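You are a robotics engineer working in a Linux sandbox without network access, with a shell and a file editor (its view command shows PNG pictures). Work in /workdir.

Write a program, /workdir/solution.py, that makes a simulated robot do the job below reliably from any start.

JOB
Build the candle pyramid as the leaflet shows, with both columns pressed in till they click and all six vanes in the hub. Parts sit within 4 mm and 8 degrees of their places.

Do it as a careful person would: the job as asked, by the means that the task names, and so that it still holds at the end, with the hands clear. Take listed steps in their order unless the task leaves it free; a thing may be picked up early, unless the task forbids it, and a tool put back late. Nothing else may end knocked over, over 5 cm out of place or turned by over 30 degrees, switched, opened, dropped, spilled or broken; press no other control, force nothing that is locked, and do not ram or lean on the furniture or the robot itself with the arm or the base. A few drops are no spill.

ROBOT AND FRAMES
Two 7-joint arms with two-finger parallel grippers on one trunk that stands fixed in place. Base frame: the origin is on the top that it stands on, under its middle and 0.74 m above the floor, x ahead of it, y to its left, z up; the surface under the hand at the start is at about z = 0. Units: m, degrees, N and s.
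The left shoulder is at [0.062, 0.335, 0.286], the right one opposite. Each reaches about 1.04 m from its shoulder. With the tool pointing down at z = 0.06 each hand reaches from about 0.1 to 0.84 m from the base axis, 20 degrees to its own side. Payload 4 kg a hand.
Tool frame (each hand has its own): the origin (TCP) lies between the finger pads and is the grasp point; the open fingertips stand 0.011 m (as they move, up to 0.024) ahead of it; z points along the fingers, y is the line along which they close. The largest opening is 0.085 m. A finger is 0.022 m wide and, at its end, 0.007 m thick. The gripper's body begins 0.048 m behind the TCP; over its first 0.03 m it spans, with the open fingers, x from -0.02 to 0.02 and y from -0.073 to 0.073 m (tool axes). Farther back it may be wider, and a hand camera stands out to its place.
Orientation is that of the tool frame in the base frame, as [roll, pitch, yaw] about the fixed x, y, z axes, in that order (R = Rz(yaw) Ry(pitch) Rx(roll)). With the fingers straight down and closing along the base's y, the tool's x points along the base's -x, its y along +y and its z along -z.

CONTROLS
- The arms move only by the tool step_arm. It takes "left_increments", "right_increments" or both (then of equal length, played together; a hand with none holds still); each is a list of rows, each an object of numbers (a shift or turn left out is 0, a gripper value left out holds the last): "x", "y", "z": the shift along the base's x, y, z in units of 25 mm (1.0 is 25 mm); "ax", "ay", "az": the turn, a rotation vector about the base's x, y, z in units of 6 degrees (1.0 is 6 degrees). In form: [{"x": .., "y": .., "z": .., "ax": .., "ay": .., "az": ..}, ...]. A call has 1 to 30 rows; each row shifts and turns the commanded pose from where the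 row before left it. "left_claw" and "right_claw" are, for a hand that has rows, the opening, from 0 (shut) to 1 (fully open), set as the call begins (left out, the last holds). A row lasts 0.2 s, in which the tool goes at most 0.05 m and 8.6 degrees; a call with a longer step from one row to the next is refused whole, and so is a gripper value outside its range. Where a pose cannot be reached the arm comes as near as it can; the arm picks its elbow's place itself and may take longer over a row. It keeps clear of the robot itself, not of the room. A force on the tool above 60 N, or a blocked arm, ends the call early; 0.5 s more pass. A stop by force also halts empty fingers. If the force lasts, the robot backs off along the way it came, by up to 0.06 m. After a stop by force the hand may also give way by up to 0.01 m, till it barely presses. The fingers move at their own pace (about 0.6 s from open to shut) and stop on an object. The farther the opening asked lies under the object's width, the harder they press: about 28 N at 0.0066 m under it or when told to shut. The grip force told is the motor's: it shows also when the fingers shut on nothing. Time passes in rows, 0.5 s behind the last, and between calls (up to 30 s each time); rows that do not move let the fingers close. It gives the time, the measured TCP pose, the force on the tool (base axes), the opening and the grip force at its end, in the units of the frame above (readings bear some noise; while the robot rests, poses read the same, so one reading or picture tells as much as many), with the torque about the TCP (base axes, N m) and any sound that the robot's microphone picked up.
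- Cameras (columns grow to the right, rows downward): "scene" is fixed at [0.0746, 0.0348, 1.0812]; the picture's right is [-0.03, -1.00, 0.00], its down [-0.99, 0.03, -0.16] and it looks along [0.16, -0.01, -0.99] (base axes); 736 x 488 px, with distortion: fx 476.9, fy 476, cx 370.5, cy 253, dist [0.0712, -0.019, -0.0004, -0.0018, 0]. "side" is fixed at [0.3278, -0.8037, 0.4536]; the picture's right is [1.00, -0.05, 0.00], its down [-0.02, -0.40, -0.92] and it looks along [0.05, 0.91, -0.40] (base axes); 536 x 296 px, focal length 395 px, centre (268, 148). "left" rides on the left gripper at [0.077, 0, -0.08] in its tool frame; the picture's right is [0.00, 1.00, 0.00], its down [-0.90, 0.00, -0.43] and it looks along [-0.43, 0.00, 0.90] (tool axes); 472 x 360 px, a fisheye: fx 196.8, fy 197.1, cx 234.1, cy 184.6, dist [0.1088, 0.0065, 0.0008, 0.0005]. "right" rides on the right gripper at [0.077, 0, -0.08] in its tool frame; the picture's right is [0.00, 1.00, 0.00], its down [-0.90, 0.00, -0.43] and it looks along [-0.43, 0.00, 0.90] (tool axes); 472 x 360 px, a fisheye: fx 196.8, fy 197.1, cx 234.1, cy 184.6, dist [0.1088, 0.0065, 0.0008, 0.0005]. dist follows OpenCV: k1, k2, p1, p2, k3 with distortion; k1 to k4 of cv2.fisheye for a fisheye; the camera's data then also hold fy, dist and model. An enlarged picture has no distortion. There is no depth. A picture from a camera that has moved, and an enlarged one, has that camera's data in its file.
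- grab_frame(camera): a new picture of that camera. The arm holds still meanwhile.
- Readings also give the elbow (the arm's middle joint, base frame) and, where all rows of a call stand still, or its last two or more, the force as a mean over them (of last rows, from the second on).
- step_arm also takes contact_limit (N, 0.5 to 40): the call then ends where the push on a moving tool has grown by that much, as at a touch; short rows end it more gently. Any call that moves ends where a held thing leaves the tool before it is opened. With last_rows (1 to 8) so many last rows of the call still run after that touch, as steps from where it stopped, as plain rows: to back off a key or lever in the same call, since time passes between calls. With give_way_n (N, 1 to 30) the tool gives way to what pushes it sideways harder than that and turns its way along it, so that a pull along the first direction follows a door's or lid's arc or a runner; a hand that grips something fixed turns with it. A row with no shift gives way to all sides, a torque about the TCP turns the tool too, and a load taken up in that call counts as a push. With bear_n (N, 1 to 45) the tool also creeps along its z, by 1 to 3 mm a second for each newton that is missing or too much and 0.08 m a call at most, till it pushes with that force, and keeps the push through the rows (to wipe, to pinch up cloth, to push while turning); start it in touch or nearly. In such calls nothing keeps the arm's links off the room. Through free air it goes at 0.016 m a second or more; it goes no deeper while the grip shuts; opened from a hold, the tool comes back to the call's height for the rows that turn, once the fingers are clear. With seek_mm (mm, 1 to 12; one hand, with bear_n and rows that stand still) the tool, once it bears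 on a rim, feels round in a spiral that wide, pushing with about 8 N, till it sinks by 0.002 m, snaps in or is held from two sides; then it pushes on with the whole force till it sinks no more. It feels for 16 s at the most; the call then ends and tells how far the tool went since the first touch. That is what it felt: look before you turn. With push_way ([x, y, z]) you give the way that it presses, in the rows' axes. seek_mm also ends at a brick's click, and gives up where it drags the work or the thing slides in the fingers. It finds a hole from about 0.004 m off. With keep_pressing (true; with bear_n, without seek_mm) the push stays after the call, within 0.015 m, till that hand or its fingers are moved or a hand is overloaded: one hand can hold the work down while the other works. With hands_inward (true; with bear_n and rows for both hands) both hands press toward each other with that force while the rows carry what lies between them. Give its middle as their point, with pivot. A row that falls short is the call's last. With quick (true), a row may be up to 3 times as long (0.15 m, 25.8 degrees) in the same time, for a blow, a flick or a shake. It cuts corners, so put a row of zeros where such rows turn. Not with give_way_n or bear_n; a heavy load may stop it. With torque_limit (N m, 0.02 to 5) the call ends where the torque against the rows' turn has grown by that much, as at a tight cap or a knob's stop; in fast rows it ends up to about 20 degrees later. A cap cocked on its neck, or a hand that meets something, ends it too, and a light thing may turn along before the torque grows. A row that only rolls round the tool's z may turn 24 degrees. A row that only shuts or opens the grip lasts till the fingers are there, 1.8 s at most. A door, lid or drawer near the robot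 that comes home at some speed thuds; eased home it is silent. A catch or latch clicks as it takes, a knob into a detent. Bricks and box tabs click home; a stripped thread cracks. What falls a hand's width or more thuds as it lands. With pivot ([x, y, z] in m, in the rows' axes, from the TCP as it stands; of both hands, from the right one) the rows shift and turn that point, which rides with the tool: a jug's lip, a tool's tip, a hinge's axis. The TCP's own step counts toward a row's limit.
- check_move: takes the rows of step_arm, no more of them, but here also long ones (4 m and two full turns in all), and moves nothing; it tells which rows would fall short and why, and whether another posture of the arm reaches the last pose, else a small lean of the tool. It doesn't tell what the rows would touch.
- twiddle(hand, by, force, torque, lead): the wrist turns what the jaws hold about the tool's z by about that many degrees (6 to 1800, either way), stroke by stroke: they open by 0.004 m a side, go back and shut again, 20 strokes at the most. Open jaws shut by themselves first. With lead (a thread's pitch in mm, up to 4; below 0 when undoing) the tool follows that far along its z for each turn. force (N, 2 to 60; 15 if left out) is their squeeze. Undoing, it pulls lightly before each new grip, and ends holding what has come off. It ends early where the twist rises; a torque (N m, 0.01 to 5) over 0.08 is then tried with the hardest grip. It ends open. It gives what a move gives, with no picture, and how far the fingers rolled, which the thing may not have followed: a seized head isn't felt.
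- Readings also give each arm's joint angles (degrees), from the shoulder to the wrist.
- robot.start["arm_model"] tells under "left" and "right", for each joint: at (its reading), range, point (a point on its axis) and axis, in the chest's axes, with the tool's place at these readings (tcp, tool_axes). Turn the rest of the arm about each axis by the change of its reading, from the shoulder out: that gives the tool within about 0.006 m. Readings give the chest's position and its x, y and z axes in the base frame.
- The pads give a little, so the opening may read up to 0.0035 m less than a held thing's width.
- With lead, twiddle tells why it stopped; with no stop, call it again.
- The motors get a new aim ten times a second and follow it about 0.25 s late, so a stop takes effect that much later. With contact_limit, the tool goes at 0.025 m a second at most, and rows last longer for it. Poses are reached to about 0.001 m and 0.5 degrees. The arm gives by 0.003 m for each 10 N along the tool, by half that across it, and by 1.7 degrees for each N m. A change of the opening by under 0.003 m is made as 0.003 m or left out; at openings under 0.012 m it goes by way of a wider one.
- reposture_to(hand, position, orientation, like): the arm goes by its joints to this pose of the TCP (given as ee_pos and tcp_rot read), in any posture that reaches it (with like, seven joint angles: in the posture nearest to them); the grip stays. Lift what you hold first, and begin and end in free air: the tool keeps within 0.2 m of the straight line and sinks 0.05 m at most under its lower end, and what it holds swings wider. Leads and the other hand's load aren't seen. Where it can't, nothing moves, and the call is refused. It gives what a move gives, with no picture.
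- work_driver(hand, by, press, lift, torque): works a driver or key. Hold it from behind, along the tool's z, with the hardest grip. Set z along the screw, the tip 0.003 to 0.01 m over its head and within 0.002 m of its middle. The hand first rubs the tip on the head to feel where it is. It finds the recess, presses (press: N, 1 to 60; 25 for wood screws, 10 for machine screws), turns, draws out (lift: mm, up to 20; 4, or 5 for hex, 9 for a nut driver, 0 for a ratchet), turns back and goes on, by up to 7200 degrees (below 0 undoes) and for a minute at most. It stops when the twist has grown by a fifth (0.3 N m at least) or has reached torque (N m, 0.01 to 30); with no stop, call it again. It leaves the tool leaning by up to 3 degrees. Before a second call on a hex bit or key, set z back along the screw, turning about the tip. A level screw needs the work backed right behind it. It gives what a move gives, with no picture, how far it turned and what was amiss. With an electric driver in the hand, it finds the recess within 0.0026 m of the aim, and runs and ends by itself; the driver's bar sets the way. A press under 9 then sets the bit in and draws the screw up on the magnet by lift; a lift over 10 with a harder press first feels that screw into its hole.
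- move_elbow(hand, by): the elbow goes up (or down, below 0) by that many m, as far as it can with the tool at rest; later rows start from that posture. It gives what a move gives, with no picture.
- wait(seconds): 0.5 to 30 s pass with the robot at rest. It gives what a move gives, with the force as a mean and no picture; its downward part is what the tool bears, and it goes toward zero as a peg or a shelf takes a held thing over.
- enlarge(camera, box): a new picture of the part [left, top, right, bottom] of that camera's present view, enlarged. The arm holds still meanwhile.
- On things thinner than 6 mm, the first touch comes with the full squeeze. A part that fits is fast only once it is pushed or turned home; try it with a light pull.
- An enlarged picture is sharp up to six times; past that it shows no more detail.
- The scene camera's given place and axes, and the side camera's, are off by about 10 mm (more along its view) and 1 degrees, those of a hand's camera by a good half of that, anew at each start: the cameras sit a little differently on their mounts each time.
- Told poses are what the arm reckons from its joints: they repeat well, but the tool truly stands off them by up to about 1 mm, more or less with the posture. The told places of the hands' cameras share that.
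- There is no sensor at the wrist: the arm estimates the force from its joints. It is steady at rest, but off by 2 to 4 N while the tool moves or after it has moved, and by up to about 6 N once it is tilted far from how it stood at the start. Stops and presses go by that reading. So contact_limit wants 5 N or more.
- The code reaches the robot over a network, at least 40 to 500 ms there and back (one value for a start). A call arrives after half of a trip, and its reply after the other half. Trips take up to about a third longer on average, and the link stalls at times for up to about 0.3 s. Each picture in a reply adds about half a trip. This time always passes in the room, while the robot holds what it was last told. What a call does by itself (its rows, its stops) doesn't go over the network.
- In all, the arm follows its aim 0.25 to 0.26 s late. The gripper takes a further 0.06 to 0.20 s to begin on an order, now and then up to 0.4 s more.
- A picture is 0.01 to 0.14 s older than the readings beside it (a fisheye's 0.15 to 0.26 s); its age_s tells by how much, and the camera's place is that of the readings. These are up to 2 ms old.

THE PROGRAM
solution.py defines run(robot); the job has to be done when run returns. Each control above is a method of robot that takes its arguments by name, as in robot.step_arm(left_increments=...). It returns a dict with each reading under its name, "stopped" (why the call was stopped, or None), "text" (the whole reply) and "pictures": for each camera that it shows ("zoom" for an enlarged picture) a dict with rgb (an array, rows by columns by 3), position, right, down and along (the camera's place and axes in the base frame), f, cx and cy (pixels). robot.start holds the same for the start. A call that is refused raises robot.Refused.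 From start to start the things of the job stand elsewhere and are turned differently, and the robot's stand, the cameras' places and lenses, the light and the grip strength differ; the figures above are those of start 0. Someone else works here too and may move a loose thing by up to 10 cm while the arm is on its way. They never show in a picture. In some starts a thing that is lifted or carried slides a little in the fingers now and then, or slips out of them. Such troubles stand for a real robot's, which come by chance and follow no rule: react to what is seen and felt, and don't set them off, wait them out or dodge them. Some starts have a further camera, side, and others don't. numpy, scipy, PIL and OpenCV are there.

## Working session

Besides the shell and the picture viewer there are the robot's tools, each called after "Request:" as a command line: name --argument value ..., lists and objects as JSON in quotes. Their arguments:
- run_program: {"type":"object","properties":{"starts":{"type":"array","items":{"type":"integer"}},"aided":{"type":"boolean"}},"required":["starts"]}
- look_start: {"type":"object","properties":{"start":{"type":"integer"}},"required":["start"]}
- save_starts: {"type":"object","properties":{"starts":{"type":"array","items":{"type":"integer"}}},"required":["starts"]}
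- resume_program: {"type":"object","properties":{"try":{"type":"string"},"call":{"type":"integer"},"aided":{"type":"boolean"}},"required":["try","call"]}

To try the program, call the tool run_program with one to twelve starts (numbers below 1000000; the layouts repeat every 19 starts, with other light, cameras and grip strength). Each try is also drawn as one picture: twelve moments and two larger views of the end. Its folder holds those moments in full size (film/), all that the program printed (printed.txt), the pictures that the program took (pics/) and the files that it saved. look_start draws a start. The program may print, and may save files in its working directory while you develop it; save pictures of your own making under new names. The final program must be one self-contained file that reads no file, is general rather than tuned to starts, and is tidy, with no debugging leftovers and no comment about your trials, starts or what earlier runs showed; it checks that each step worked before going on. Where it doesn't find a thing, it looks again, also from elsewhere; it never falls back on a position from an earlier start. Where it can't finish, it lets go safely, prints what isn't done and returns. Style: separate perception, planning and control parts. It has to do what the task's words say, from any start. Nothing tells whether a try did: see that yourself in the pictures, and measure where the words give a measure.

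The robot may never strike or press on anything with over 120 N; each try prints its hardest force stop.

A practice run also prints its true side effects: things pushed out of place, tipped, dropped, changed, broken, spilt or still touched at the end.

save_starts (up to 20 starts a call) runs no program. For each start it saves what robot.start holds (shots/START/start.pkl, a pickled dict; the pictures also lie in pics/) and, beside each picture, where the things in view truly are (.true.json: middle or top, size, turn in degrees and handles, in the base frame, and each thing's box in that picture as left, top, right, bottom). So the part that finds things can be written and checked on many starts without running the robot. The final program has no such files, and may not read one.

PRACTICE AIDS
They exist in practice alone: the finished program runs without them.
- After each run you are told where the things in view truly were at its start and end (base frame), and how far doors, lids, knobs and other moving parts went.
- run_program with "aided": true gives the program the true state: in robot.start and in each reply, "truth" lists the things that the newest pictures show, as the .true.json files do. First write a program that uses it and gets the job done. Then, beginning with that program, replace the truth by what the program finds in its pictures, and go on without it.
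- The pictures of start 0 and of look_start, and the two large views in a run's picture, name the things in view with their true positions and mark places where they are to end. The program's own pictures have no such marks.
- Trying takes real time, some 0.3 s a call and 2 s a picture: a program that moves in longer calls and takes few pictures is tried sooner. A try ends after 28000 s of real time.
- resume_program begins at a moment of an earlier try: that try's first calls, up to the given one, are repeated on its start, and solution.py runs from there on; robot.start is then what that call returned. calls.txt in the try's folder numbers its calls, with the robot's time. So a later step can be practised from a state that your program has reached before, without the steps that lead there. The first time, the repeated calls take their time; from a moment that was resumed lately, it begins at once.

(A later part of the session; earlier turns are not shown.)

```bash
cd /workdir && cat src/k_scout.py src/l_fitter.py
```

```text
# ======================================================================================================================
# Control 2: taking pictures to keep track of the things
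# ======================================================================================================================

BOARDS = ("base", "holder", "rack")
OVERVIEWS = (("left", 0.25, 90), ("right", 0.85, -90), ("left", 0.35, 0), ("right", 0.78, 0), ("left", 0.5, 170),
             ("right", 0.65, -170))
ROUND_VIEWS = (("left", 115, 22), ("right", -115, 22), ("left", 55, 45), ("right", -55, 45))


class Scout:
    """Finds the things, and measures them from close by."""

    def __init__(self, rig, room, mover):
        self.rig, self.room, self.mover, self.mats = rig, room, mover, {}

    def _overview(self, turned_by):
        """Pictures of the whole work top from both hands."""
        pictures = []
        for hand, from_left, side in OVERVIEWS:
            if self.mover.aim(hand, self.room.spot(0.42, from_left), views_about(side + turned_by, 74, 0.46)):
                pictures += [self.rig.picture(hand, [x, y, x + 150, y + 125]) for x in (90, 228) for y in (0, 110)]
        if {picture.hand for picture in pictures} != set(HANDS):
            raise Setback("the cameras found no view of the work top")
        return pictures

    def _views_of(self, place, radius, views):
        """Pictures of what lies round a place, from some (hand, heading, elevation, distance)."""
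        pictures = []
        for hand, *view in views:
            if norm((self.rig.tool(other_hand(hand))[:3, 3] - place) * [1, 1, 0.5]) < 0.2:
                self.mover.park(other_hand(hand))
            if self.mover.aim(hand, place, views_about(*view)):
                pictures.append(self.rig.picture_of(hand, place[None], radius))
        return pictures

    def _bounds(self):
        return self.room.spot(0.79, 1.25), self.room.spot(-0.03, -0.04)

    def first_survey(self, turned_by):
        """Finds the boards, calibrates the cameras on them, and then finds the parts, the walls and the clutter."""
        rig, room, pictures = self.rig, self.room, self._overview(turned_by)
        self.mats = {hand: mat_colour([p for p in pictures if p.hand == hand]) for hand in HANDS}
        volume = Volume(pictures, self.mats, *self._bounds(), top=0.025)
        guesses = {kind: proposals[0][1] for kind in BOARDS if (proposals := volume.propose(kind, 3))}
        close = "base" in guesses and self._views_of(guesses["base"][:3, 3], 0.15, [
            (hand, side + turned_by, 55, 0.44) for hand, side in (("right", -110), ("right", -10), ("left", 110), ("left", 10))])
        if not close:
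            raise Setback("the base wasn't seen")
        pictures += close
        boards = [examine(kind, guess, close[-1:] if kind == "base" else pictures, self.mats, (), (14, 14, 0.2), (0.1, 0.1, 5))
                  for kind, guess in guesses.items()]
        lenses, offsets, support = calibrate(pictures, boards)
        if support < 0.6:
            raise Setback("the cameras couldn't be calibrated")
        rig.lenses, rig.offsets = {hand: lens.value for hand, lens in lenses.items()}, offsets
        for board in boards:
            room.enter(board)
        volume = Volume(pictures, self.mats, *self._bounds())
        self._find_lost(volume, pictures)
        room.walls = walls_round(volume.mat())
        feet = [(MAST, np.eye(4)), *((PILLAR, pose(arm.shoulder * [1, 1, 0])) for arm in rig.arms.values())]
        room.clutter = volume.clutter(room.blockers() + feet, room.walls)

    def _find_lost(self, volume, pictures):
        room = self.room
        wanted = collections.Counter(thing.kind for thing in room.lost)
        for found in find_parts(volume, pictures, self.mats, wanted, room.things, room.lost):
            room.sweep(room.enter(found))

    def _update(self, pictures, low, high):
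        """Checks the loose things in a box against some pictures, and looks there for the lost ones."""
        room = self.room
        for thing in (t for t in room.things if t.state == LOOSE):
            if (low[:2] < thing.middle[:2]).all() and (thing.middle[:2] < high[:2]).all():
                seen = examine(thing.kind, thing.pose, pictures, self.mats, room.blockers(thing), (3, 3, 1), 2, spun=True)
                if seen.score > 0.5:
                    room.move(thing, polish(seen, pictures, self.mats, room.blockers(thing)).pose)
                elif seen.score > 0:
                    room.lose(thing)
        self._find_lost(Volume(pictures, self.mats, low, high), pictures)

    def survey(self, turned_by=0.0):
        self._update(self._overview(turned_by), *self._bounds())

    def search(self, place, turned_by=0.0):
        """Looks for lost things round a place on the top."""
        place = place * [1, 1, 0]
        hand = min(HANDS, key=lambda h: abs(norm(self.rig.arms[h].shoulder[:2] - place[:2]) - 0.35))
        pictures = self._views_of(place, 0.17, [(hand, side + turned_by, 66, 0.42) for side in (-120, 0, 120)])
        if len(pictures) > 1:
            self._update(pictures, place - 0.16, place + 0.16)

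    def confirm(self, hand, part):
        """Measures a part anew from a hand that hovers over it; whether it was there.

        A part that has been missed before, and then found there again, needn't show as well.
        """
        shape, picture = part.shape, self.rig.picture_of(hand, part.corners, 0.012, shift=(0.2, 0.2, 5))
        place = Unknown(part.pose @ pose(shape.middle), (2, 2, 0.7), (1.5, 1.5, 6))
        sighting = Sighting(picture, shape, [place, pose(-shape.middle)], self.room.blockers(part))
        part.score = fit([sighting], [place, picture.wobble], 0.01) * min(1.0, 0.5 + colour_support([sighting], self.mats))
        if part.score < max(0.4, 0.65 - 0.13 * part.misses):
            part.misses += 1
            return False
        self.room.move(part, place.value @ pose(-shape.middle))
        return True

    def watch(self, hand, part, stage, used=()):
        """Puts the free hand's camera where it sees how a part meets its seat; whether that could be done.

        It keeps away from the places of the eyes that have been used.
        """
        rig, watcher, mouths = self.rig, other_hand(hand), stage.mouths()
        shown = [(thing.shape, thing.pose) for thing in (part, *stage.guides)]
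        scene = mouths, rig.camera(hand)[:3, 3], used, shown, self.room.blockers(part, *stage.guides) + rig.cover(watcher)[1:]
        views, present = watch_views(self.mover.within_reach(watcher), *scene), carry(inverse(rig.camera(watcher)), mouths.mean(0))
        if views and norm(present) < 0.36 and angle_between(present, turn(X, 16) @ Z) < 14:
            if watch_cost(rig.camera(watcher)[:3, 3], *scene) < 25 + min(view[3] for view in views):
                return True
        return self.mover.aim(watcher, mouths.mean(0), views)

    def measure(self, part, chain, stage, places, hands, reach):
        """Fits a part, placed by a chain, together with its seat to new pictures; the first hand is the one that works.

        Gives the support of the part, of the seat's guides, and of these with all that carries them.
        """
        points = np.vstack([stage.mouths(), carry(part.pose, MOUTHS.get(part.kind, np.zeros((1, 3))) * MM)])
        pictures = [self.rig.picture_of(hand, points, 0.03, shift=shift, twist=twist)
                    for hand, shift, twist in zip(hands, (0.3, 0.8), (0.05, 0.15))]
        own = [Sighting(picture, part.shape, chain, self.room.blockers(part)) for picture in pictures]
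        unknowns = [link for link in chain if isinstance(link, Unknown)]
        supports = places.fit(self.room, stage.guides, pictures, reach, own, unknowns, part)
        return support_of(own), *supports

    def inspect(self, seats, turned_by=0.0):
        """Looks at the pyramid from all round, and books in some seats just the parts that are seen in them."""
        room, (base,) = self.room, self.room.all("base")
        pictures = self._views_of(carry(base.pose, 0.11 * Z), 0.135, [
            (hand, side + turned_by, elevation, 0.36) for hand, side, elevation in ROUND_VIEWS])
        if len(pictures) < 2:
            raise Setback("the cameras found no views of the pyramid")
        if Places([base]).fit(room, [base], pictures, 0.008)[0] < SEEN:
            room.lose(base)
            raise Setback("the pyramid isn't where it was")
        for carrier in (thing for thing in room.all("turntable", "hub") if thing.state == FITTED):
            riders = [thing for thing in room.things if thing.carrier is carrier and thing.kind != "hub"]
            angle = best_turn(carrier, riders, pictures, room.blockers(carrier, *riders))
            room.move(carrier, carrier.pose @ spin(angle))
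            Places([carrier]).fit(room, [carrier], pictures, 0.002)
        for seat in seats:
            if all(guide is base or guide.state == FITTED for guide in seat.stages[0].guides):
                self._inspect_seat(seat, pictures)

    def _inspect_seat(self, seat, pictures):
        room, booked = self.room, seat.part
        near = [part for part in room.all(*seat.kinds) if part.state == LOST
                or part.state == LOOSE and norm(part.pose[:3, 3] - seat.pose[:3, 3]) < 0.015]
        for part in [booked] if booked else sorted(near, key=lambda p: p.state == LOST):
            place = Unknown(part.pose if booked else seat.nearest(seat.pose if part.pose is None else part.pose), 2, (3, 3, 4))
            sightings = [Sighting(picture, part.shape, [place], room.blockers(part)) for picture in pictures]
            part.score = fit(sightings, [place], 0.003) * min(1.0, 0.4 + colour_support(sightings, self.mats))
            height = seat.height_of(place.value)
            if sum(len(s.points) for s in sightings) < 40:
                return
            if height is not None and part.score > (0.3 if booked else 0.55):
                room.move(part, place.value)
                seat.book(part)
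                seat.pushes_due = int(height > 2.2 * MM or (part.kind == "column" and not booked))
                return
        if booked:
            room.lose(booked)


# ======================================================================================================================
# Control 3: taking a part and fitting it
# ======================================================================================================================

class Fitter:
    """One hand's work with one part, as a plan has it. The grip is the part's pose in the tool's frame.

    A push is how far the arm aims past where the part stops it; it gives about 2.5 N for each millimetre.
    """

    GENTLE_PUSH, FIRM_PUSHES, HARD_PUSHES = 0.003, (0.004, 0.008), (0.008, 0.013, 0.018)

    def __init__(self, scout, plan):
        self.rig, self.room, self.mover, self.scout = scout.rig, scout.room, scout.mover, scout
        self.plan, self.hand, self.part, self.grip = plan, plan.hand, plan.part, plan.grip
        self.origin, self.watchers, self.places, self.clicks = None, [plan.hand], Places([]), self.rig.clicks

    @property
    def tool(self):
        return self.rig.tool(self.hand)

    @property
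    def holds(self):
        return abs(self.rig.opening(self.hand) - self.plan.grasp.width) < 0.0042

    @property
    def clicked(self):
        return self.rig.clicks > self.clicks

    def _follow(self):
        """Keeps the part's pose with the hand, as long as it is in the fingers."""
        self.room.move(self.part, self.tool @ self.grip)
        if not self.holds:
            raise Setback(f"the {self.part.kind} isn't in the fingers")
        self.mover.loads[self.hand] = carry(self.grip, thinned(self.part.shape.skin, 0.003))

    def _approach(self, opening, twist=0.0):
        """Hovers over the part in a posture that can twist it, looks at it again and brings the fingers just short of it."""
        rig, hand, part, plan = self.rig, self.hand, self.part, self.plan
        path = pick_path(part, part.pose @ plan.tool)
        if not self.mover.go(hand, [path[0], *twist_path(part, plan.tool, twist)], opening):
            raise Setback(f"the {hand} hand found no way to the {part.kind}")
        rig.set_fingers(hand, opening)
        for _ in range(3):
            if not self.scout.confirm(hand, part):
                if part.state == FITTED:
                    break
                self.room.lose(part)
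                raise Setback(f"the {part.kind} isn't where it was")
            planned, path = path, pick_path(part, part.pose @ plan.tool)
            rig.settle(hand, path[0], within=2 * MM)
            if norm(planned[-1][:3, 3] - path[-1][:3, 3]) < 0.003:
                break
        if all(rig.glide(hand, [path[2]], 0.005, contact_limit=limit) for limit in (9, 12)):
            rig.glide(hand, [path[0]], 0.01)
            if part.state == LOOSE:
                self.room.lose(part)
            raise Setback(f"the fingers met something on their way to the {part.kind}")
        return path

    def _grasp(self, twist=0.0):
        path = self._approach(self.plan.opening, twist)
        self.rig.settle(self.hand, path[-1], 0.003, 0.8 * MM)
        self.rig.set_fingers(self.hand, 0)

    def twist(self, angle):
        """Turns a part that can spin in its seat."""
        rig, hand, part = self.rig, self.hand, self.part
        self._grasp(angle)
        if self.holds:
            rig.glide(hand, [part.pose @ spin(angle) @ inverse(part.pose) @ rig.aims[hand]], 0.012)
            self.room.move(part, part.pose @ spin(angle))
        self._draw_off()

    def pick(self):
        self._grasp()
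        if not self.holds:
            self.let_go()
            raise Setback(f"the fingers missed the {self.part.kind}")
        self.part.state, self.origin = HELD, self.tool @ self.grip
        self._follow()
        self.rig.glide(self.hand, [shifted(self.tool, 0.03 * Z)], 0.006)
        self._follow()

    def _measure(self, stage, reach):
        """Measures how the part lies in the fingers and where its seat is; gives the supports as Scout.measure does."""
        self._follow()
        pads = pose((fingertip(self.plan.grasp.width) - 0.006) * Z)
        slip = Unknown(pads, (2, 0.3, 2), (3 if self.part.kind in SPINS else 1, 5, 1.5))
        chain = [self.tool, slip, inverse(pads) @ self.grip]
        supports = self.scout.measure(self.part, chain, stage, self.places, self.watchers, reach)
        if supports[0] > SEEN:
            self.grip = slip.value @ inverse(pads) @ self.grip
        self._follow()
        return supports

    def _tool_at(self, stage, height):
        """The tool's pose when the part stands that high over its seat."""
        return stage.nearest(self.part.pose) @ pose(height * Z) @ inverse(self.grip)

    def _lookout(self, stage):
        return lookout(self.part.kind, self._tool_at(stage, stage.depth + 0.07))

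    def _height(self, stage):
        """How high the held part stands over its seat."""
        self._follow()
        return carry(inverse(stage.pose), self.part.pose[:3, 3])[2]

    def bring(self, seats):
        """Takes the held part over the best of some seats, and gives that seat; None if it can't be taken there."""
        hand, planner = self.hand, self.mover.planner()
        landings = planner.ranked(hand, planner.landings(seats, self.grip, self.plan.grasp.release))
        for _, (seat, goal) in itertools.islice(landings, 0, 9, 2):
            path = seat_path(seat, goal, self.grip)
            if self.mover.go(hand, [lookout(self.part.kind, path[0]), path[0], path[-1]]):
                return seat
        return None

    def _watch(self, stage, used=()):
        hand = self.hand
        self.watchers = [hand, other_hand(hand)][:1 + self.scout.watch(hand, self.part, stage, used)]
        self.mover.claims[hand] = []

    def _line_up(self, stage, used):
        """Brings the part just over the mouth of its seat, by what both cameras see; whether they saw it well."""
        rig, hand = self.rig, self.hand
        rig.settle(hand, self._tool_at(stage, stage.depth + 0.012), within=2 * MM)
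        self._follow()
        self.mover.claims[hand] = [self._tool_at(stage, 0), self._lookout(stage)]
        self._watch(stage, used)
        for look, reach in enumerate((0.006, 0.002, 0.002, 0.002)):
            if min(self._measure(stage, reach)) < SEEN:
                return False
            goal = self._tool_at(stage, stage.depth + 0.003)
            miss = goal[:3, 3] - rig.aims[hand][:3, 3]
            rig.settle(hand, goal, 0.004, 1.5 * MM)
            if look and norm(miss[:2]) < 0.9 * MM:
                break
        return True

    def _enter(self, stage):
        """Dips the part into the mouth of its seat; where that fails, looks from elsewhere, and later tries beside it."""
        rig, hand, used, unseen = self.rig, self.hand, [], 0
        for aside in (*np.zeros((3, 3)), *ring(1.2 * MM, 5)[[0, 2, 4, 1, 3]]):
            if self._line_up(stage, used[:2]):
                over, under = (shifted(self._tool_at(stage, stage.depth + height), aside) for height in (0.002, -0.0035))
                rig.glide(hand, [over], 0.002)
                rig.press(hand, under)
                if self._height(stage) < stage.depth - 1.5 * MM:
                    return
                rig.glide(hand, [shifted(over, 0.01 * Z)], 0.004)
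            elif (unseen := unseen + 1) == 3:
                raise Setback(f"the {self.part.kind} and its seat weren't seen well")
            used.append(rig.camera(other_hand(hand))[:3, 3])
            if not stage.firm:
                self._look_down(stage)
        raise Setback(f"the {self.part.kind} didn't go in")

    def _look_down(self, stage):
        """Measures part and seat afresh from well above."""
        self.rig.settle(self.hand, self._lookout(stage), within=2 * MM)
        self.places = Places(stage.guides)
        if not any(self._measure(stage, reach)[2] > SEEN for reach in (0.012, 0.003)):
            raise Setback("the pyramid isn't where it was")

    def _sink(self, stage, push):
        """Aims straight down, past the seat by some push; how far the part has stayed over it."""
        self.rig.press(self.hand, shifted(self.rig.aims[self.hand], -(self._height(stage) + push) * stage.pose[:3, 2]))
        return self._height(stage)

    def insert(self, seat):
        """Puts the part in, a little at a time so that it can't be forced, and presses it home."""
        self._follow()
        self._look_down(seat.stages[0])
        for stage in seat.stages:
            self._enter(stage)
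            while (height := self._height(stage)) > 0.002:
                if self._sink(stage, min(0.0, 0.004 - height)) > height - 0.8 * MM:
                    break
        self._sink(seat, self.GENTLE_PUSH - max(0.0, self._height(seat) - 0.002))
        for push in self.HARD_PUSHES if self.plan.grasp is PIN_GRASP and self._height(seat) < 0.005 else ():
            if not self.clicked:
                self._sink(seat, push - self._height(seat))

    def push_home(self):
        """Presses with shut fingers on a part that is in its seat but not home, harder each time."""
        rig, hand, part, seat = self.rig, self.hand, self.part, self.part.seat
        path = self._approach(0.0)
        rig.settle(hand, backed(path[-1], 0.002), 0.003)
        home = (seat.nearest(part.pose) @ self.plan.tool)[2, 3]
        for push in self.HARD_PUSHES if part.kind in ("column", "knob", "hub") else self.FIRM_PUSHES:
            rig.press(hand, shifted(rig.aims[hand], -(min(self.tool[2, 3] - home, 0.003) + push) * Z))
            if self.clicked or (part.kind != "column" and self.tool[2, 3] < home + 0.3 * MM):
                break
        rig.glide(hand, [path[0]], 0.008)
        if self.clicked:
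            self.room.move(part, seat.nearest(part.pose))
        self._watch(seat)

    def set_down(self, spot):
        """Lowers the part onto the mat."""
        self._follow()
        self._measure(spot, 0.008)
        self.rig.settle(self.hand, self._tool_at(spot, 0) @ pose(self.tool[2, :3] * 0.012), within=2 * MM)
        self.rig.glide(self.hand, [self._tool_at(spot, 0)], 0.002, contact_limit=8)

    def _draw_off(self):
        """Opens the fingers and draws them up till they are clear of the part."""
        rig, hand = self.rig, self.hand
        rig.set_fingers(hand, max(self.plan.grasp.release, rig.opening(hand) + 0.004))
        tips = carry(self.tool, gripper_shape(rig.opening(hand)).corners)[:, 2].min()
        rig.glide(hand, [shifted(self.tool, max(0.01, self.part.corners[:, 2].max() + 0.02 - tips) * Z)], 0.008)

    def let_go(self):
        self.mover.loads[self.hand], self.part.state = None, LOOSE if self.holds else LOST
        self._draw_off()

    def check(self, seat):
        """Looks whether the part sits in its seat, books it there if it does, and gives its height over the seat."""
        part, place = self.part, Unknown(self.part.pose, 1.5, (3, 3, 4))
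        support, *_ = self.scout.measure(part, [place], seat, Places(seat.guides), self.watchers, 0.004)
        height = seat.height_of(place.value)
        if support < SEEN or height is None:
            self.room.lose(part)
            raise Setback(f"the {part.kind} wasn't seen in its seat")
        self.room.move(part, place.value)
        seat.book(part)
        return height

    def back_out(self):
        """Frees the hand after a setback: what it still holds goes onto a clearing, or back where it was."""
        rig, hand, part = self.rig, self.hand, self.part
        self.mover.claims[hand] = []
        if part.state != HELD:
            return
        try:
            if rig.opening(hand) > 0.002:
                self.plan.grasp = replace(self.plan.grasp, width=rig.opening(hand))
                self._follow()
                spots = self.mover.planner().spots(part.kind, STEADY_RESTS[part.kind])
                spot = self.bring(spots) or self.bring([Spot(part.kind, self.origin)])
                if spot:
                    self.set_down(spot)
                else:
                    rig.glide(hand, [shifted(self.tool, -part.corners[:, 2].min() * Z)], 0.004, contact_limit=6)
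        finally:
            self.room.move(part, self.tool @ self.grip)
            self.let_go()
            self.room.lose(part)
```

```bash
cd /workdir && cat src/e_room.py src/c_kit.py src/i_control.py
```

```text
# ======================================================================================================================
# Perception 2: the room and what is known to stand in it
# ======================================================================================================================

def walls_round(points):
    """The back wall and the left wall as (normal, offset), from points of the mat: they stand where it ends."""
    flat = points - points.mean(0)
    yaw = min(np.arange(-20, 20.1, 0.25), key=lambda a: np.ptp(flat @ turn(Z, a)[:, 0]) + (flat @ turn(Z, a)[:, 1]).max())
    return [(normal, (points @ normal).max()) for normal in turn(Z, yaw).T[:2]]


def find_walls(data):
    """The walls, from the green of the mat in a picture of the scene camera; None if there is too little of it."""
    rgb = cv2.GaussianBlur(data["rgb"], (0, 0), 1.2).astype(float) + 4
    green = (rgb[..., 1] > 1.08 * rgb[..., 0]) & (rgb[..., 1] > 1.03 * rgb[..., 2])
    green = ndimage.binary_opening(green, iterations=3)
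    labels, _ = ndimage.label(green)
    pixels = np.argwhere(green & (np.bincount(labels.ravel())[labels] > 600))[::3, ::-1].astype(float)
    if len(pixels) < 2000:
        return None
    matrix = np.array([[data["f"], 0, data["cx"]], [0, data.get("fy", data["f"]), data["cy"]], [0, 0, 1]])
    flat = cv2.undistortPoints(pixels[:, None], matrix, np.array(data.get("dist", np.zeros(5)), float))[:, 0]
    rays = np.column_stack([flat, np.ones(len(flat))]) @ np.array([data["right"], data["down"], data["along"]])
    return walls_round(data["position"] - rays * data["position"][2] / rays[:, 2:])


LOST, LOOSE, HELD, FITTED = "lost", "loose", "held", "fitted"


@dataclass(eq=False)
class Thing:
    """Something of the kit, where it was last seen. A fitted part moves with its carrier."""

    kind: str
    pose: np.ndarray = None
    score: float = 0.0
    state: str = LOST
    seat: "Seat" = None
    misses: int = 0

    @property
    def carrier(self):
        return self.seat and self.seat.carrier

    @property
    def lineage(self):
        """The thing and all that carries it, from the bottom up."""
        return [*self.carrier.lineage, self] if self.seat else [self]

    @property
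    def shape(self):
        return SHAPES[self.kind]

    @property
    def middle(self):
        return carry(self.pose, self.shape.middle)

    @property
    def corners(self):
        return carry(self.pose, self.shape.corners)


class Room:
    """The walls, the camera's mast, the things of the kit, and the clutter that is none of these."""

    WALL_MARGIN, CLUTTER_RADIUS = 0.01, 0.002

    def __init__(self, walls):
        self.walls, self.kit = walls, [Thing(kind) for kind, count in KIT.items() for _ in range(count)]
        x, y = (grid.ravel() for grid in np.meshgrid(np.arange(0, 0.75, 0.015), np.arange(0, 1.5, 0.015)))
        self.clutter = self.spot(x, y, np.clip(0.37 - x, 0.195, 0.28))

    def spot(self, from_back, from_left, height=0.0):
        """The place at some distances from the two walls."""
        (back, to_back), (left, to_left) = self.walls
        return sum(np.multiply.outer(length, way) for length, way in
                   ((to_back - from_back, back), (to_left - from_left, left), (height, Z)))

    @property
    def things(self):
        """All that is known to stand somewhere."""
        return [thing for thing in self.kit if thing.lineage[0].state == LOOSE]

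    @property
    def lost(self):
        return [thing for thing in self.kit if thing.state == LOST]

    def all(self, *kinds):
        return [thing for thing in self.kit if thing.kind in kinds]

    def move(self, thing, where):
        for rider in self.kit:
            if rider.carrier is thing:
                self.move(rider, where @ inverse(thing.pose) @ rider.pose)
        thing.pose = where

    def enter(self, found):
        """Takes a thing that was found for the nearest lost one of its kind."""
        lost = [thing for thing in self.lost if thing.kind == found.kind]
        thing = min(lost, key=lambda t: math.inf if t.pose is None else norm(t.middle - found.middle))
        if thing.kind == "base" and thing.pose is not None and thing.pose[:3, 0] @ found.pose[:3, 0] < 0:
            found.pose = found.pose @ spin(180)
        self.move(thing, found.pose)
        thing.state, thing.score = LOOSE, found.score
        return thing

    def lose(self, thing):
        """Takes a thing for lost, and frees its seat and those on it."""
        if thing.seat:
            for rider in [rider for rider in self.kit if rider.carrier is thing]:
                self.lose(rider)
            thing.seat.part = None
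        thing.state, thing.seat = LOST, None

    def sweep(self, thing):
        """Forgets the clutter that a thing had been taken for."""
        near = cKDTree(carry(thing.pose, thing.shape.skin)[:, :2]).query(self.clutter[:, :2], distance_upper_bound=0.012)[0]
        self.clutter = self.clutter[np.isinf(near) | (self.clutter[:, 2] > thing.corners[:, 2].max() + 0.03)]

    def blockers(self, *but):
        return [(thing.shape, thing.pose) for thing in self.things if thing not in but]

    def clouds(self, *but):
        return [(MAST.skin, 0.006), (self.clutter, self.CLUTTER_RADIUS),
                *((carry(thing.pose, thing.shape.skin), 0.0) for thing in self.things if thing not in but)]

    def limits(self):
        return [(normal, offset - self.WALL_MARGIN) for normal, offset in self.walls]


# ======================================================================================================================
# Shapes of the kit and of the gripper, in millimetres. A part's z is its axis in the pyramid.
# ======================================================================================================================

BASE_TOP, COLUMN_REACH, CUPS = 16.0, 64.0, list(itertools.product((45.0, -45.0), (53.6, -53.6)))
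COLUMN_HEAD, COLUMN_TOP, COLUMN_PEG = 126.5, 146.5, 10.0
DISC_TOP, DISC_REACH, SHAFT_TOP, FIGURE_PEG = 29.0, 25.0, 190.0, 7.0
BAR_TOP, HUB_TOP, HUB_REACH, VANE_PEG = 10.0, 21.8, 18.0, 12.3
BEARING_TOP, BEARING_DEPTH, CUP_TOP, CUP_DEPTH, KNOB_DEPTH, HUB_DEPTH = 22.0, 18.0, 29.0, 13.0, 10.0, 16.0


def pin(width, low, high, colour, chamfer=0.7):
    r = width / 2
    return turned([(r - chamfer, low), (r, low + chamfer), (r, high - chamfer), (r - chamfer, high)], colour, sides=24)


def base_shape():
    solids = [turned([(89.8, 0), (89.8, BASE_TOP)], "wood", sides=72), turned([(10, BASE_TOP), (10, BEARING_TOP)], "brass")]
    holes = [round_hole(0, 0, BEARING_TOP, 9.2)] + [round_hole(side * COLUMN_REACH, 0, BASE_TOP, 8.6) for side in (1, -1)]
    for at in CUPS:
        solids += [turned([(15, BASE_TOP), (15, 18)], "brass", at), turned([(10, 18), (10, CUP_TOP)], "brass", at)]
        holes.append(round_hole(*at, CUP_TOP, 15.6))
    return Shape("base", solids, holes)


def column_shape():
    beads = [turned(rounded(9.2, z, -45, 45, 7, 0.95), "red") for z in (31.0, 96.0)]
    return Shape("column", [pin(8, -COLUMN_PEG, 1, "wood"), turned([(9, 0), (9, 15), (6.4, 21)], "wood"),
                            turned([(6.4, 20), (6.4, 107)], "wood"), *beads,
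                            turned([(6.4, 105), (9, 111), (9, COLUMN_HEAD)], "wood"),
                            pin(6, COLUMN_HEAD - 1, COLUMN_TOP, "wood", 1.0)])


def turntable_shape():
    solids = [pin(6, 0, SHAFT_TOP, "steel"), turned([(38, 21), (38, DISC_TOP)], "white", sides=48),
              turned([(3.5, 86), (7, 90), (7, 109.5), (3.5, 113.5)], "wood")]
    return Shape("turntable", solids, [round_hole(x, y, DISC_TOP, 6.6) for x, y, _ in ring(DISC_REACH, 3)])


def tree_shape():
    tiers = [[(10.6, 16.2), (10.6, 18.1), (5.3, 26.4)], [(8.5, 26.4), (8.5, 28.3), (4.3, 36.5)],
             [(6.4, 36.5), (6.4, 38.5), (1.1, 53.3)]]
    return Shape("tree", [pin(6, 0, 8, "wood"), turned([(7.4, FIGURE_PEG), (7.4, 16.2)], "bark"),
                          *(turned(tier, "green") for tier in tiers)])


def toadstool_shape():
    return Shape("toadstool", [pin(6, 0, 8, "wood"), turned([(7.4, FIGURE_PEG), (5.8, 27)], "white"),
                               turned([(10.6, 27)] + rounded(10.6, 27.4, 0, 80, 7, 0.73), "red")])


def vane_shape():
    blade = [(x, side * width) for x, width in ((23.9, 6.95), (80.6, 20.1), (88.7, 12.1)) for side in (1, -1)]
    return Shape("vane", [block((-4.05, 30.5), (-3.97, 3.97), (0, 9.4), "wood"),
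                          block((-3.9, 3.9), (-3.75, 3.75), (-VANE_PEG, 0), "wood"),
                          prism(blade, -1.6, 0, "wood", pose([0, 0, 5.5 * MM], turn(X, 30)))])


SHAPES = {shape.name: shape for shape in (
    base_shape(), column_shape(), turntable_shape(), tree_shape(), toadstool_shape(), vane_shape(),
    Shape("candle", [turned([(5.8, 0), (7, 1.3), (7, 55.5), (1.5, 60.3)], "red")]),
    Shape("bar", [prism(oblong(152, 24, 8), 0, BAR_TOP, "wood")],
          [round_hole(x, 0, z, width, way) for x, width in ((-COLUMN_REACH, 6.9), (0, 7.5), (COLUMN_REACH, 6.9))
           for z, way in ((BAR_TOP, 1), (0, -1))]),
    Shape("knob", [turned(rounded(9.4, 7.6, -54, 85, 13), "red")], [round_hole(0, 0, 0, 7.5, -1)]),
    Shape("hub", [turned([(27.35, 0), (27.9, 0.55), (27.9, HUB_TOP - 0.55), (27.35, HUB_TOP)], "red", sides=48)],
          [square_hole(x, y, HUB_TOP, 8.8, 60 * k) for k, (x, y, _) in enumerate(ring(HUB_REACH, 6))]
          + [round_hole(0, 0, 0, 7.5, -1)]),
    Shape("holder", [prism(oblong(190, 215, 4), 0, 18, "brown")]),
    Shape("rack", [prism(oblong(200, 70, 4), 0, 21, "brown")],
          [square_hole(x, y, 21, 9.5) for x in (-70, 0, 70) for y in (-20, 20)]))}

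KIT = {"base": 1, "holder": 1, "rack": 1, "turntable": 1, "hub": 1, "bar": 1, "column": 2, "vane": 6, "candle": 4,
       "tree": 2, "toadstool": 1, "knob": 2}
HOLE_PERIODS = {"base": 180, "turntable": 120, "hub": 60}
OUTLINE_PERIODS = {"holder": 180, "rack": 180, "bar": 180, "vane": 360}
RESTS = {"base": [(0, 0)], "holder": [(0, 0)], "rack": [(0, 0)], "turntable": [(0, 0), (0, 31), (0, 103)],
         "hub": [(0, 0), (0, 180), (0, 90)], "bar": [(0, 0), (90, 0)], "column": [(0, 0), (0, 90)],
         "vane": [(-34, 9), (0, 0), (89, 0), (-89, 0), (150, 0)], "candle": [(0, 0), (0, 90)],
         "tree": [(0, 0), (0, 99), (0, 72)], "toadstool": [(0, 0), (0, 81), (0, 180)], "knob": [(0, 0), (0, 180)]}


def resting(kind, roll, pitch, level=0.0):
    """The pose of a part that rests at some level, with its middle over the origin."""
    rot, shape = turn(Y, pitch) @ turn(X, roll), SHAPES[kind]
    return pose([*-(rot @ shape.middle)[:2], level - (shape.corners @ rot[2]).min()], rot)


BALL = Shape("ball", [turned(rounded(65, 0, -75, 75, 5), "white", sides=10)], spacing=0.05)
PILLAR = Shape("pillar", [turned([(53, 0), (53, 290)], "white", sides=12)], spacing=0.05)
MAST = Shape("mast", [turned([(50, 0), (50, 54), (36, 89)], "dark", sides=16), block((-110, 73), (-26, 26), (89, 107)),
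                      Solid(np.vstack([ring(17, 8) + [x, 0, z] for x, z in ((-3, 107), (-125, 600))]) * MM, "dark")],
             spacing=0.004)
WIDEST = 0.085
MOUNT = pose([0.077, 0, -0.08], turn(Y, -25.5) @ turn(Z, 90))
FISHEYE = {"focal": np.array([196.8, 197.1]), "centre": np.array([234.1, 184.6]), "size": np.array([472, 360])}


def fisheye_pixels(seen):
    """Where points of a hand camera's frame lie in its plain picture."""
    angle = np.arctan2(norm(seen[..., :2]), seen[..., 2])[..., None]
    return FISHEYE["centre"] + FISHEYE["focal"] * unit(seen[..., :2]) * (angle + 0.1088 * angle ** 3 + 0.0065 * angle ** 5)


def fingertip(opening):
    """How far the fingertips stand ahead of the TCP."""
    return math.sqrt(0.057 ** 2 - (opening / 2 - 0.0056) ** 2) - 0.0326


def gripper_blocks(opening):
    """The hand as rows of (x from, x to, y from, y to, z from, z to, rounding), mirrored in y; the camera is last."""
    half, tip = opening / 2 / MM, fingertip(opening) / MM
    return np.array([(-8, 8, half, half + 7, tip - 38, tip, 0),
                     (-11, 11, half, half + 7, tip - 38, tip - 3.2, 0),
                     (-7, 7, half, half + 13.5, tip - 38, tip - 6, 0),
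                     (-20, 20, half, half + 33, tip - 55, tip - 37, 0),
                     (-20, 20, min(half, 10), 62 + 0.3 * half, -100, tip - 53, 0),
                     (-22, 22, 0, 45, -100, -48, 0),
                     (0, 0, 0, 0, -132, -90, 40),
                     (0, 0, 0, 0, -260, -132, 47),
                     (-55, -30, 0, 18, -123, -83, 0),
                     (30, 81, 0, 46, -173, -131, 0),
                     (30, 99, 0, 22, -125, -80, 0)]) * MM


@functools.lru_cache(maxsize=None)
def _gripper_shape(millimetres, with_camera):
    solids = []
    for x0, x1, y0, y1, z0, z1, rounding in gripper_blocks(millimetres * MM)[:None if with_camera else -1] / MM:
        if rounding:
            solids.append(turned([(rounding, z0), (rounding, z1)], "dark", sides=12))
        else:
            solids += [block((x0, x1), (side * y0, side * y1), (z0, z1)) for side in (1, -1)]
    return Shape("gripper", solids, spacing=5 * MM)


def gripper_shape(opening, with_camera=True):
    return _gripper_shape(round(opening / MM), with_camera)


def hand_turn(side, tilt=0.0):
    """The tool pointing down with its camera toward a heading; a tilt leans the hand over to the camera's side."""
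    return turn(Z, side) @ turn(Y, tilt) @ np.diag([1.0, -1.0, -1.0])


# ======================================================================================================================
# Control 1: the robot's calls
# ======================================================================================================================

class Setback(Exception):
    """A step didn't work out; it may be tried anew."""


class Rig:
    """The two arms and their cameras. An aim is the pose that an arm was last told to keep."""

    def __init__(self, robot):
        start = robot.start
        self.robot, self.readings = robot, dict(start)
        self.arms = {hand: Arm(start["arm_model"][hand], np.array(start["chest position"])) for hand in HANDS}
        self.lenses = {hand: inverse(MOUNT) for hand in HANDS}
        self.offsets = {hand: np.zeros(3) for hand in HANDS}
        self.aims = {hand: self.tool(hand) for hand in HANDS}
        self.clicks = 0

    def call(self, name, **arguments):
        try:
            reply = getattr(self.robot, name)(**arguments)
        except self.robot.Refused as refusal:
            raise Setback(f"{name} was refused: {refusal}") from refusal
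        self.readings.update(reply)
        self.clicks += bool(re.search("heard:.*(snap|click)", reply["text"]))
        return reply

    def tool(self, hand):
        rot = Rotation.from_euler("xyz", self.readings[hand + "_tcp_rot"], degrees=True).as_matrix()
        return pose(self.readings[hand + "_ee_pos"] + self.offsets[hand], rot)

    def joints(self, hand):
        return np.array(self.readings[hand + "_joint angles"], float)

    def opening(self, hand):
        return float(np.clip(self.readings[hand + "_opening"], 0, WIDEST))

    def force(self, hand):
        return np.array(self.readings[hand + "_wrist_force"])

    def camera(self, hand, tool=None):
        return (self.tool(hand) if tool is None else tool) @ inverse(self.lenses[hand])

    @staticmethod
    def _rows(start, end, step):
        """Rows for a straight move that begins and ends gently; step is the longest shift of a row."""
        shift, twist = end[:3, 3] - start[:3, 3], rotation_vector(end[:3, :3] @ start[:3, :3].T)
        length = max(norm(shift) / step, norm(twist) / min(8.0, 2 + 180 * step))
        if length < 1e-3:
            return []
        for count in itertools.count(1):
            shares = np.minimum(np.minimum(np.arange(count) + 1, count - np.arange(count)) / 2.5, 1)
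            if shares.sum() >= length:
                whole = np.concatenate([shift / 0.025, twist / 6])
                return [dict(zip(("x", "y", "z", "ax", "ay", "az"), (share * whole).tolist()))
                        for share in shares / shares.sum()]

    def _play(self, hand, stops, step, **options):
        poses = [self.aims[hand], *stops]
        rows = [row for a, b in zip(poses, poses[1:]) for row in self._rows(a, b, step)] + [{}]
        for first in range(0, len(rows), 30):
            stopped = self.call("step_arm", **{hand + "_increments": rows[first:first + 30]}, **options)["stopped"]
            if stopped:
                self.aims[hand] = self.tool(hand)
                return stopped
        self.aims[hand] = poses[-1]
        return None

    def _off(self, hand, goal, distance, angle):
        miss = difference(goal, self.tool(hand))
        return norm(miss[:3]) > distance or math.degrees(norm(miss[3:])) > angle

    def glide(self, hand, stops, step=0.04, opening=None, **options):
        """Moves in straight lines through some tool poses; gives the reason if the move was stopped.

        The arm scatters round its aim, so a single reading mends the aim only in part.
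        """
        if opening is not None:
            options[hand + "_claw"] = float(np.clip(opening / WIDEST, 0, 1))
        stopped = self._play(hand, stops, step, **options)
        if stops:
            share = 1.0 if self._off(hand, self.aims[hand], 1.5 * MM, 1.0) else 0.35
            self.aims[hand] = between(self.aims[hand], self.tool(hand), share)
        return stopped

    def settle(self, hand, goal, step=0.012, within=MM):
        """Goes to a pose nearby, again and again till it is hit well enough."""
        for _ in range(3):
            stopped = self.glide(hand, [goal], step)
            if stopped:
                raise Setback(f"the {hand} hand was stopped: {stopped}")
            if not self._off(hand, goal, within, 1.0):
                return
        if self._off(hand, goal, within + 0.002, 3.0):
            raise Setback(f"the {hand} hand fell short")

    def press(self, hand, goal):
        """Aims at a pose that the tool may not reach, which makes the arm push, and lets off where the tool got to."""
        self._play(hand, [goal], 0.0012)
        lag = (self.tool(hand)[2, 3] - self.aims[hand][2, 3]) * Z
        if lag[2] > 0.6 * MM:
            self._play(hand, [shifted(self.aims[hand], lag)], 0.003)

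    def set_fingers(self, hand, opening):
        self.glide(hand, [], opening=opening)
        return self.opening(hand)

    def take_route(self, hand, steps, step=0.04):
        """Follows the steps of a route and checks that the tool got there."""
        for straight, group in itertools.groupby(steps, lambda s: s.ndim == 2):
            for stops in [list(group)] if straight else group:
                goal = stops[-1] if straight else self.arms[hand].tool(stops)
                stopped = self.glide(hand, stops, step) if straight else self.call(
                    "reposture_to", hand=hand, position=goal[:3, 3].tolist(), like=stops.tolist(),
                    orientation=Rotation.from_matrix(goal[:3, :3]).as_euler("xyz", degrees=True).tolist())["stopped"]
                if not straight:
                    self.aims[hand] = self.tool(hand)
                if stopped or self._off(hand, goal, 0.006, 3.0):
                    raise Setback(f"the {hand} hand didn't arrive: {stopped or 'it fell short'}")

    def picture(self, hand, box, shift=0.25, twist=0.04):
        """An enlarged picture; its camera may be off by about that shift in mm and that twist."""
        data = self.call("enlarge", camera=hand, box=[int(round(side)) for side in box])["pictures"]["zoom"]
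        chain = [Unknown(np.eye(4), shift, twist), self.lenses[hand], inverse(self.tool(hand))]
        return Picture(data, chain, hand, self.cover(hand))

    def cover(self, hand):
        """The parts of the robot that may stand in the view of a hand's camera, as (shape, pose)."""
        other = other_hand(hand)
        return [(gripper_shape(self.opening(hand), False), self.tool(hand)), (MAST, np.eye(4)),
                (gripper_shape(self.opening(other)), self.tool(other)),
                *((BALL, pose(at)) for at in self.arms[other].balls(self.joints(other))),
                *((PILLAR, pose(arm.shoulder * [1, 1, 0])) for arm in self.arms.values())]

    def picture_of(self, hand, points, margin, **doubt):
        """An enlarged picture that shows some points with a margin round them."""
        seen = carry(inverse(self.camera(hand)), points)
        pixels = fisheye_pixels(seen)
        pad = margin * FISHEYE["focal"][0] / norm(seen).min()
        middle = np.clip((pixels.min(0) + pixels.max(0)) / 2, 60, FISHEYE["size"] - 50)
        half = np.clip((pixels.max(0) - pixels.min(0)) / 2 + pad, 36, 125)
        half = np.maximum(half, 0.75 * half.max())
        low, high = np.maximum(middle - half, [30, 0]), np.minimum(middle + half, FISHEYE["size"] - [30, 0])
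        return self.picture(hand, [*low, *high], **doubt)
```

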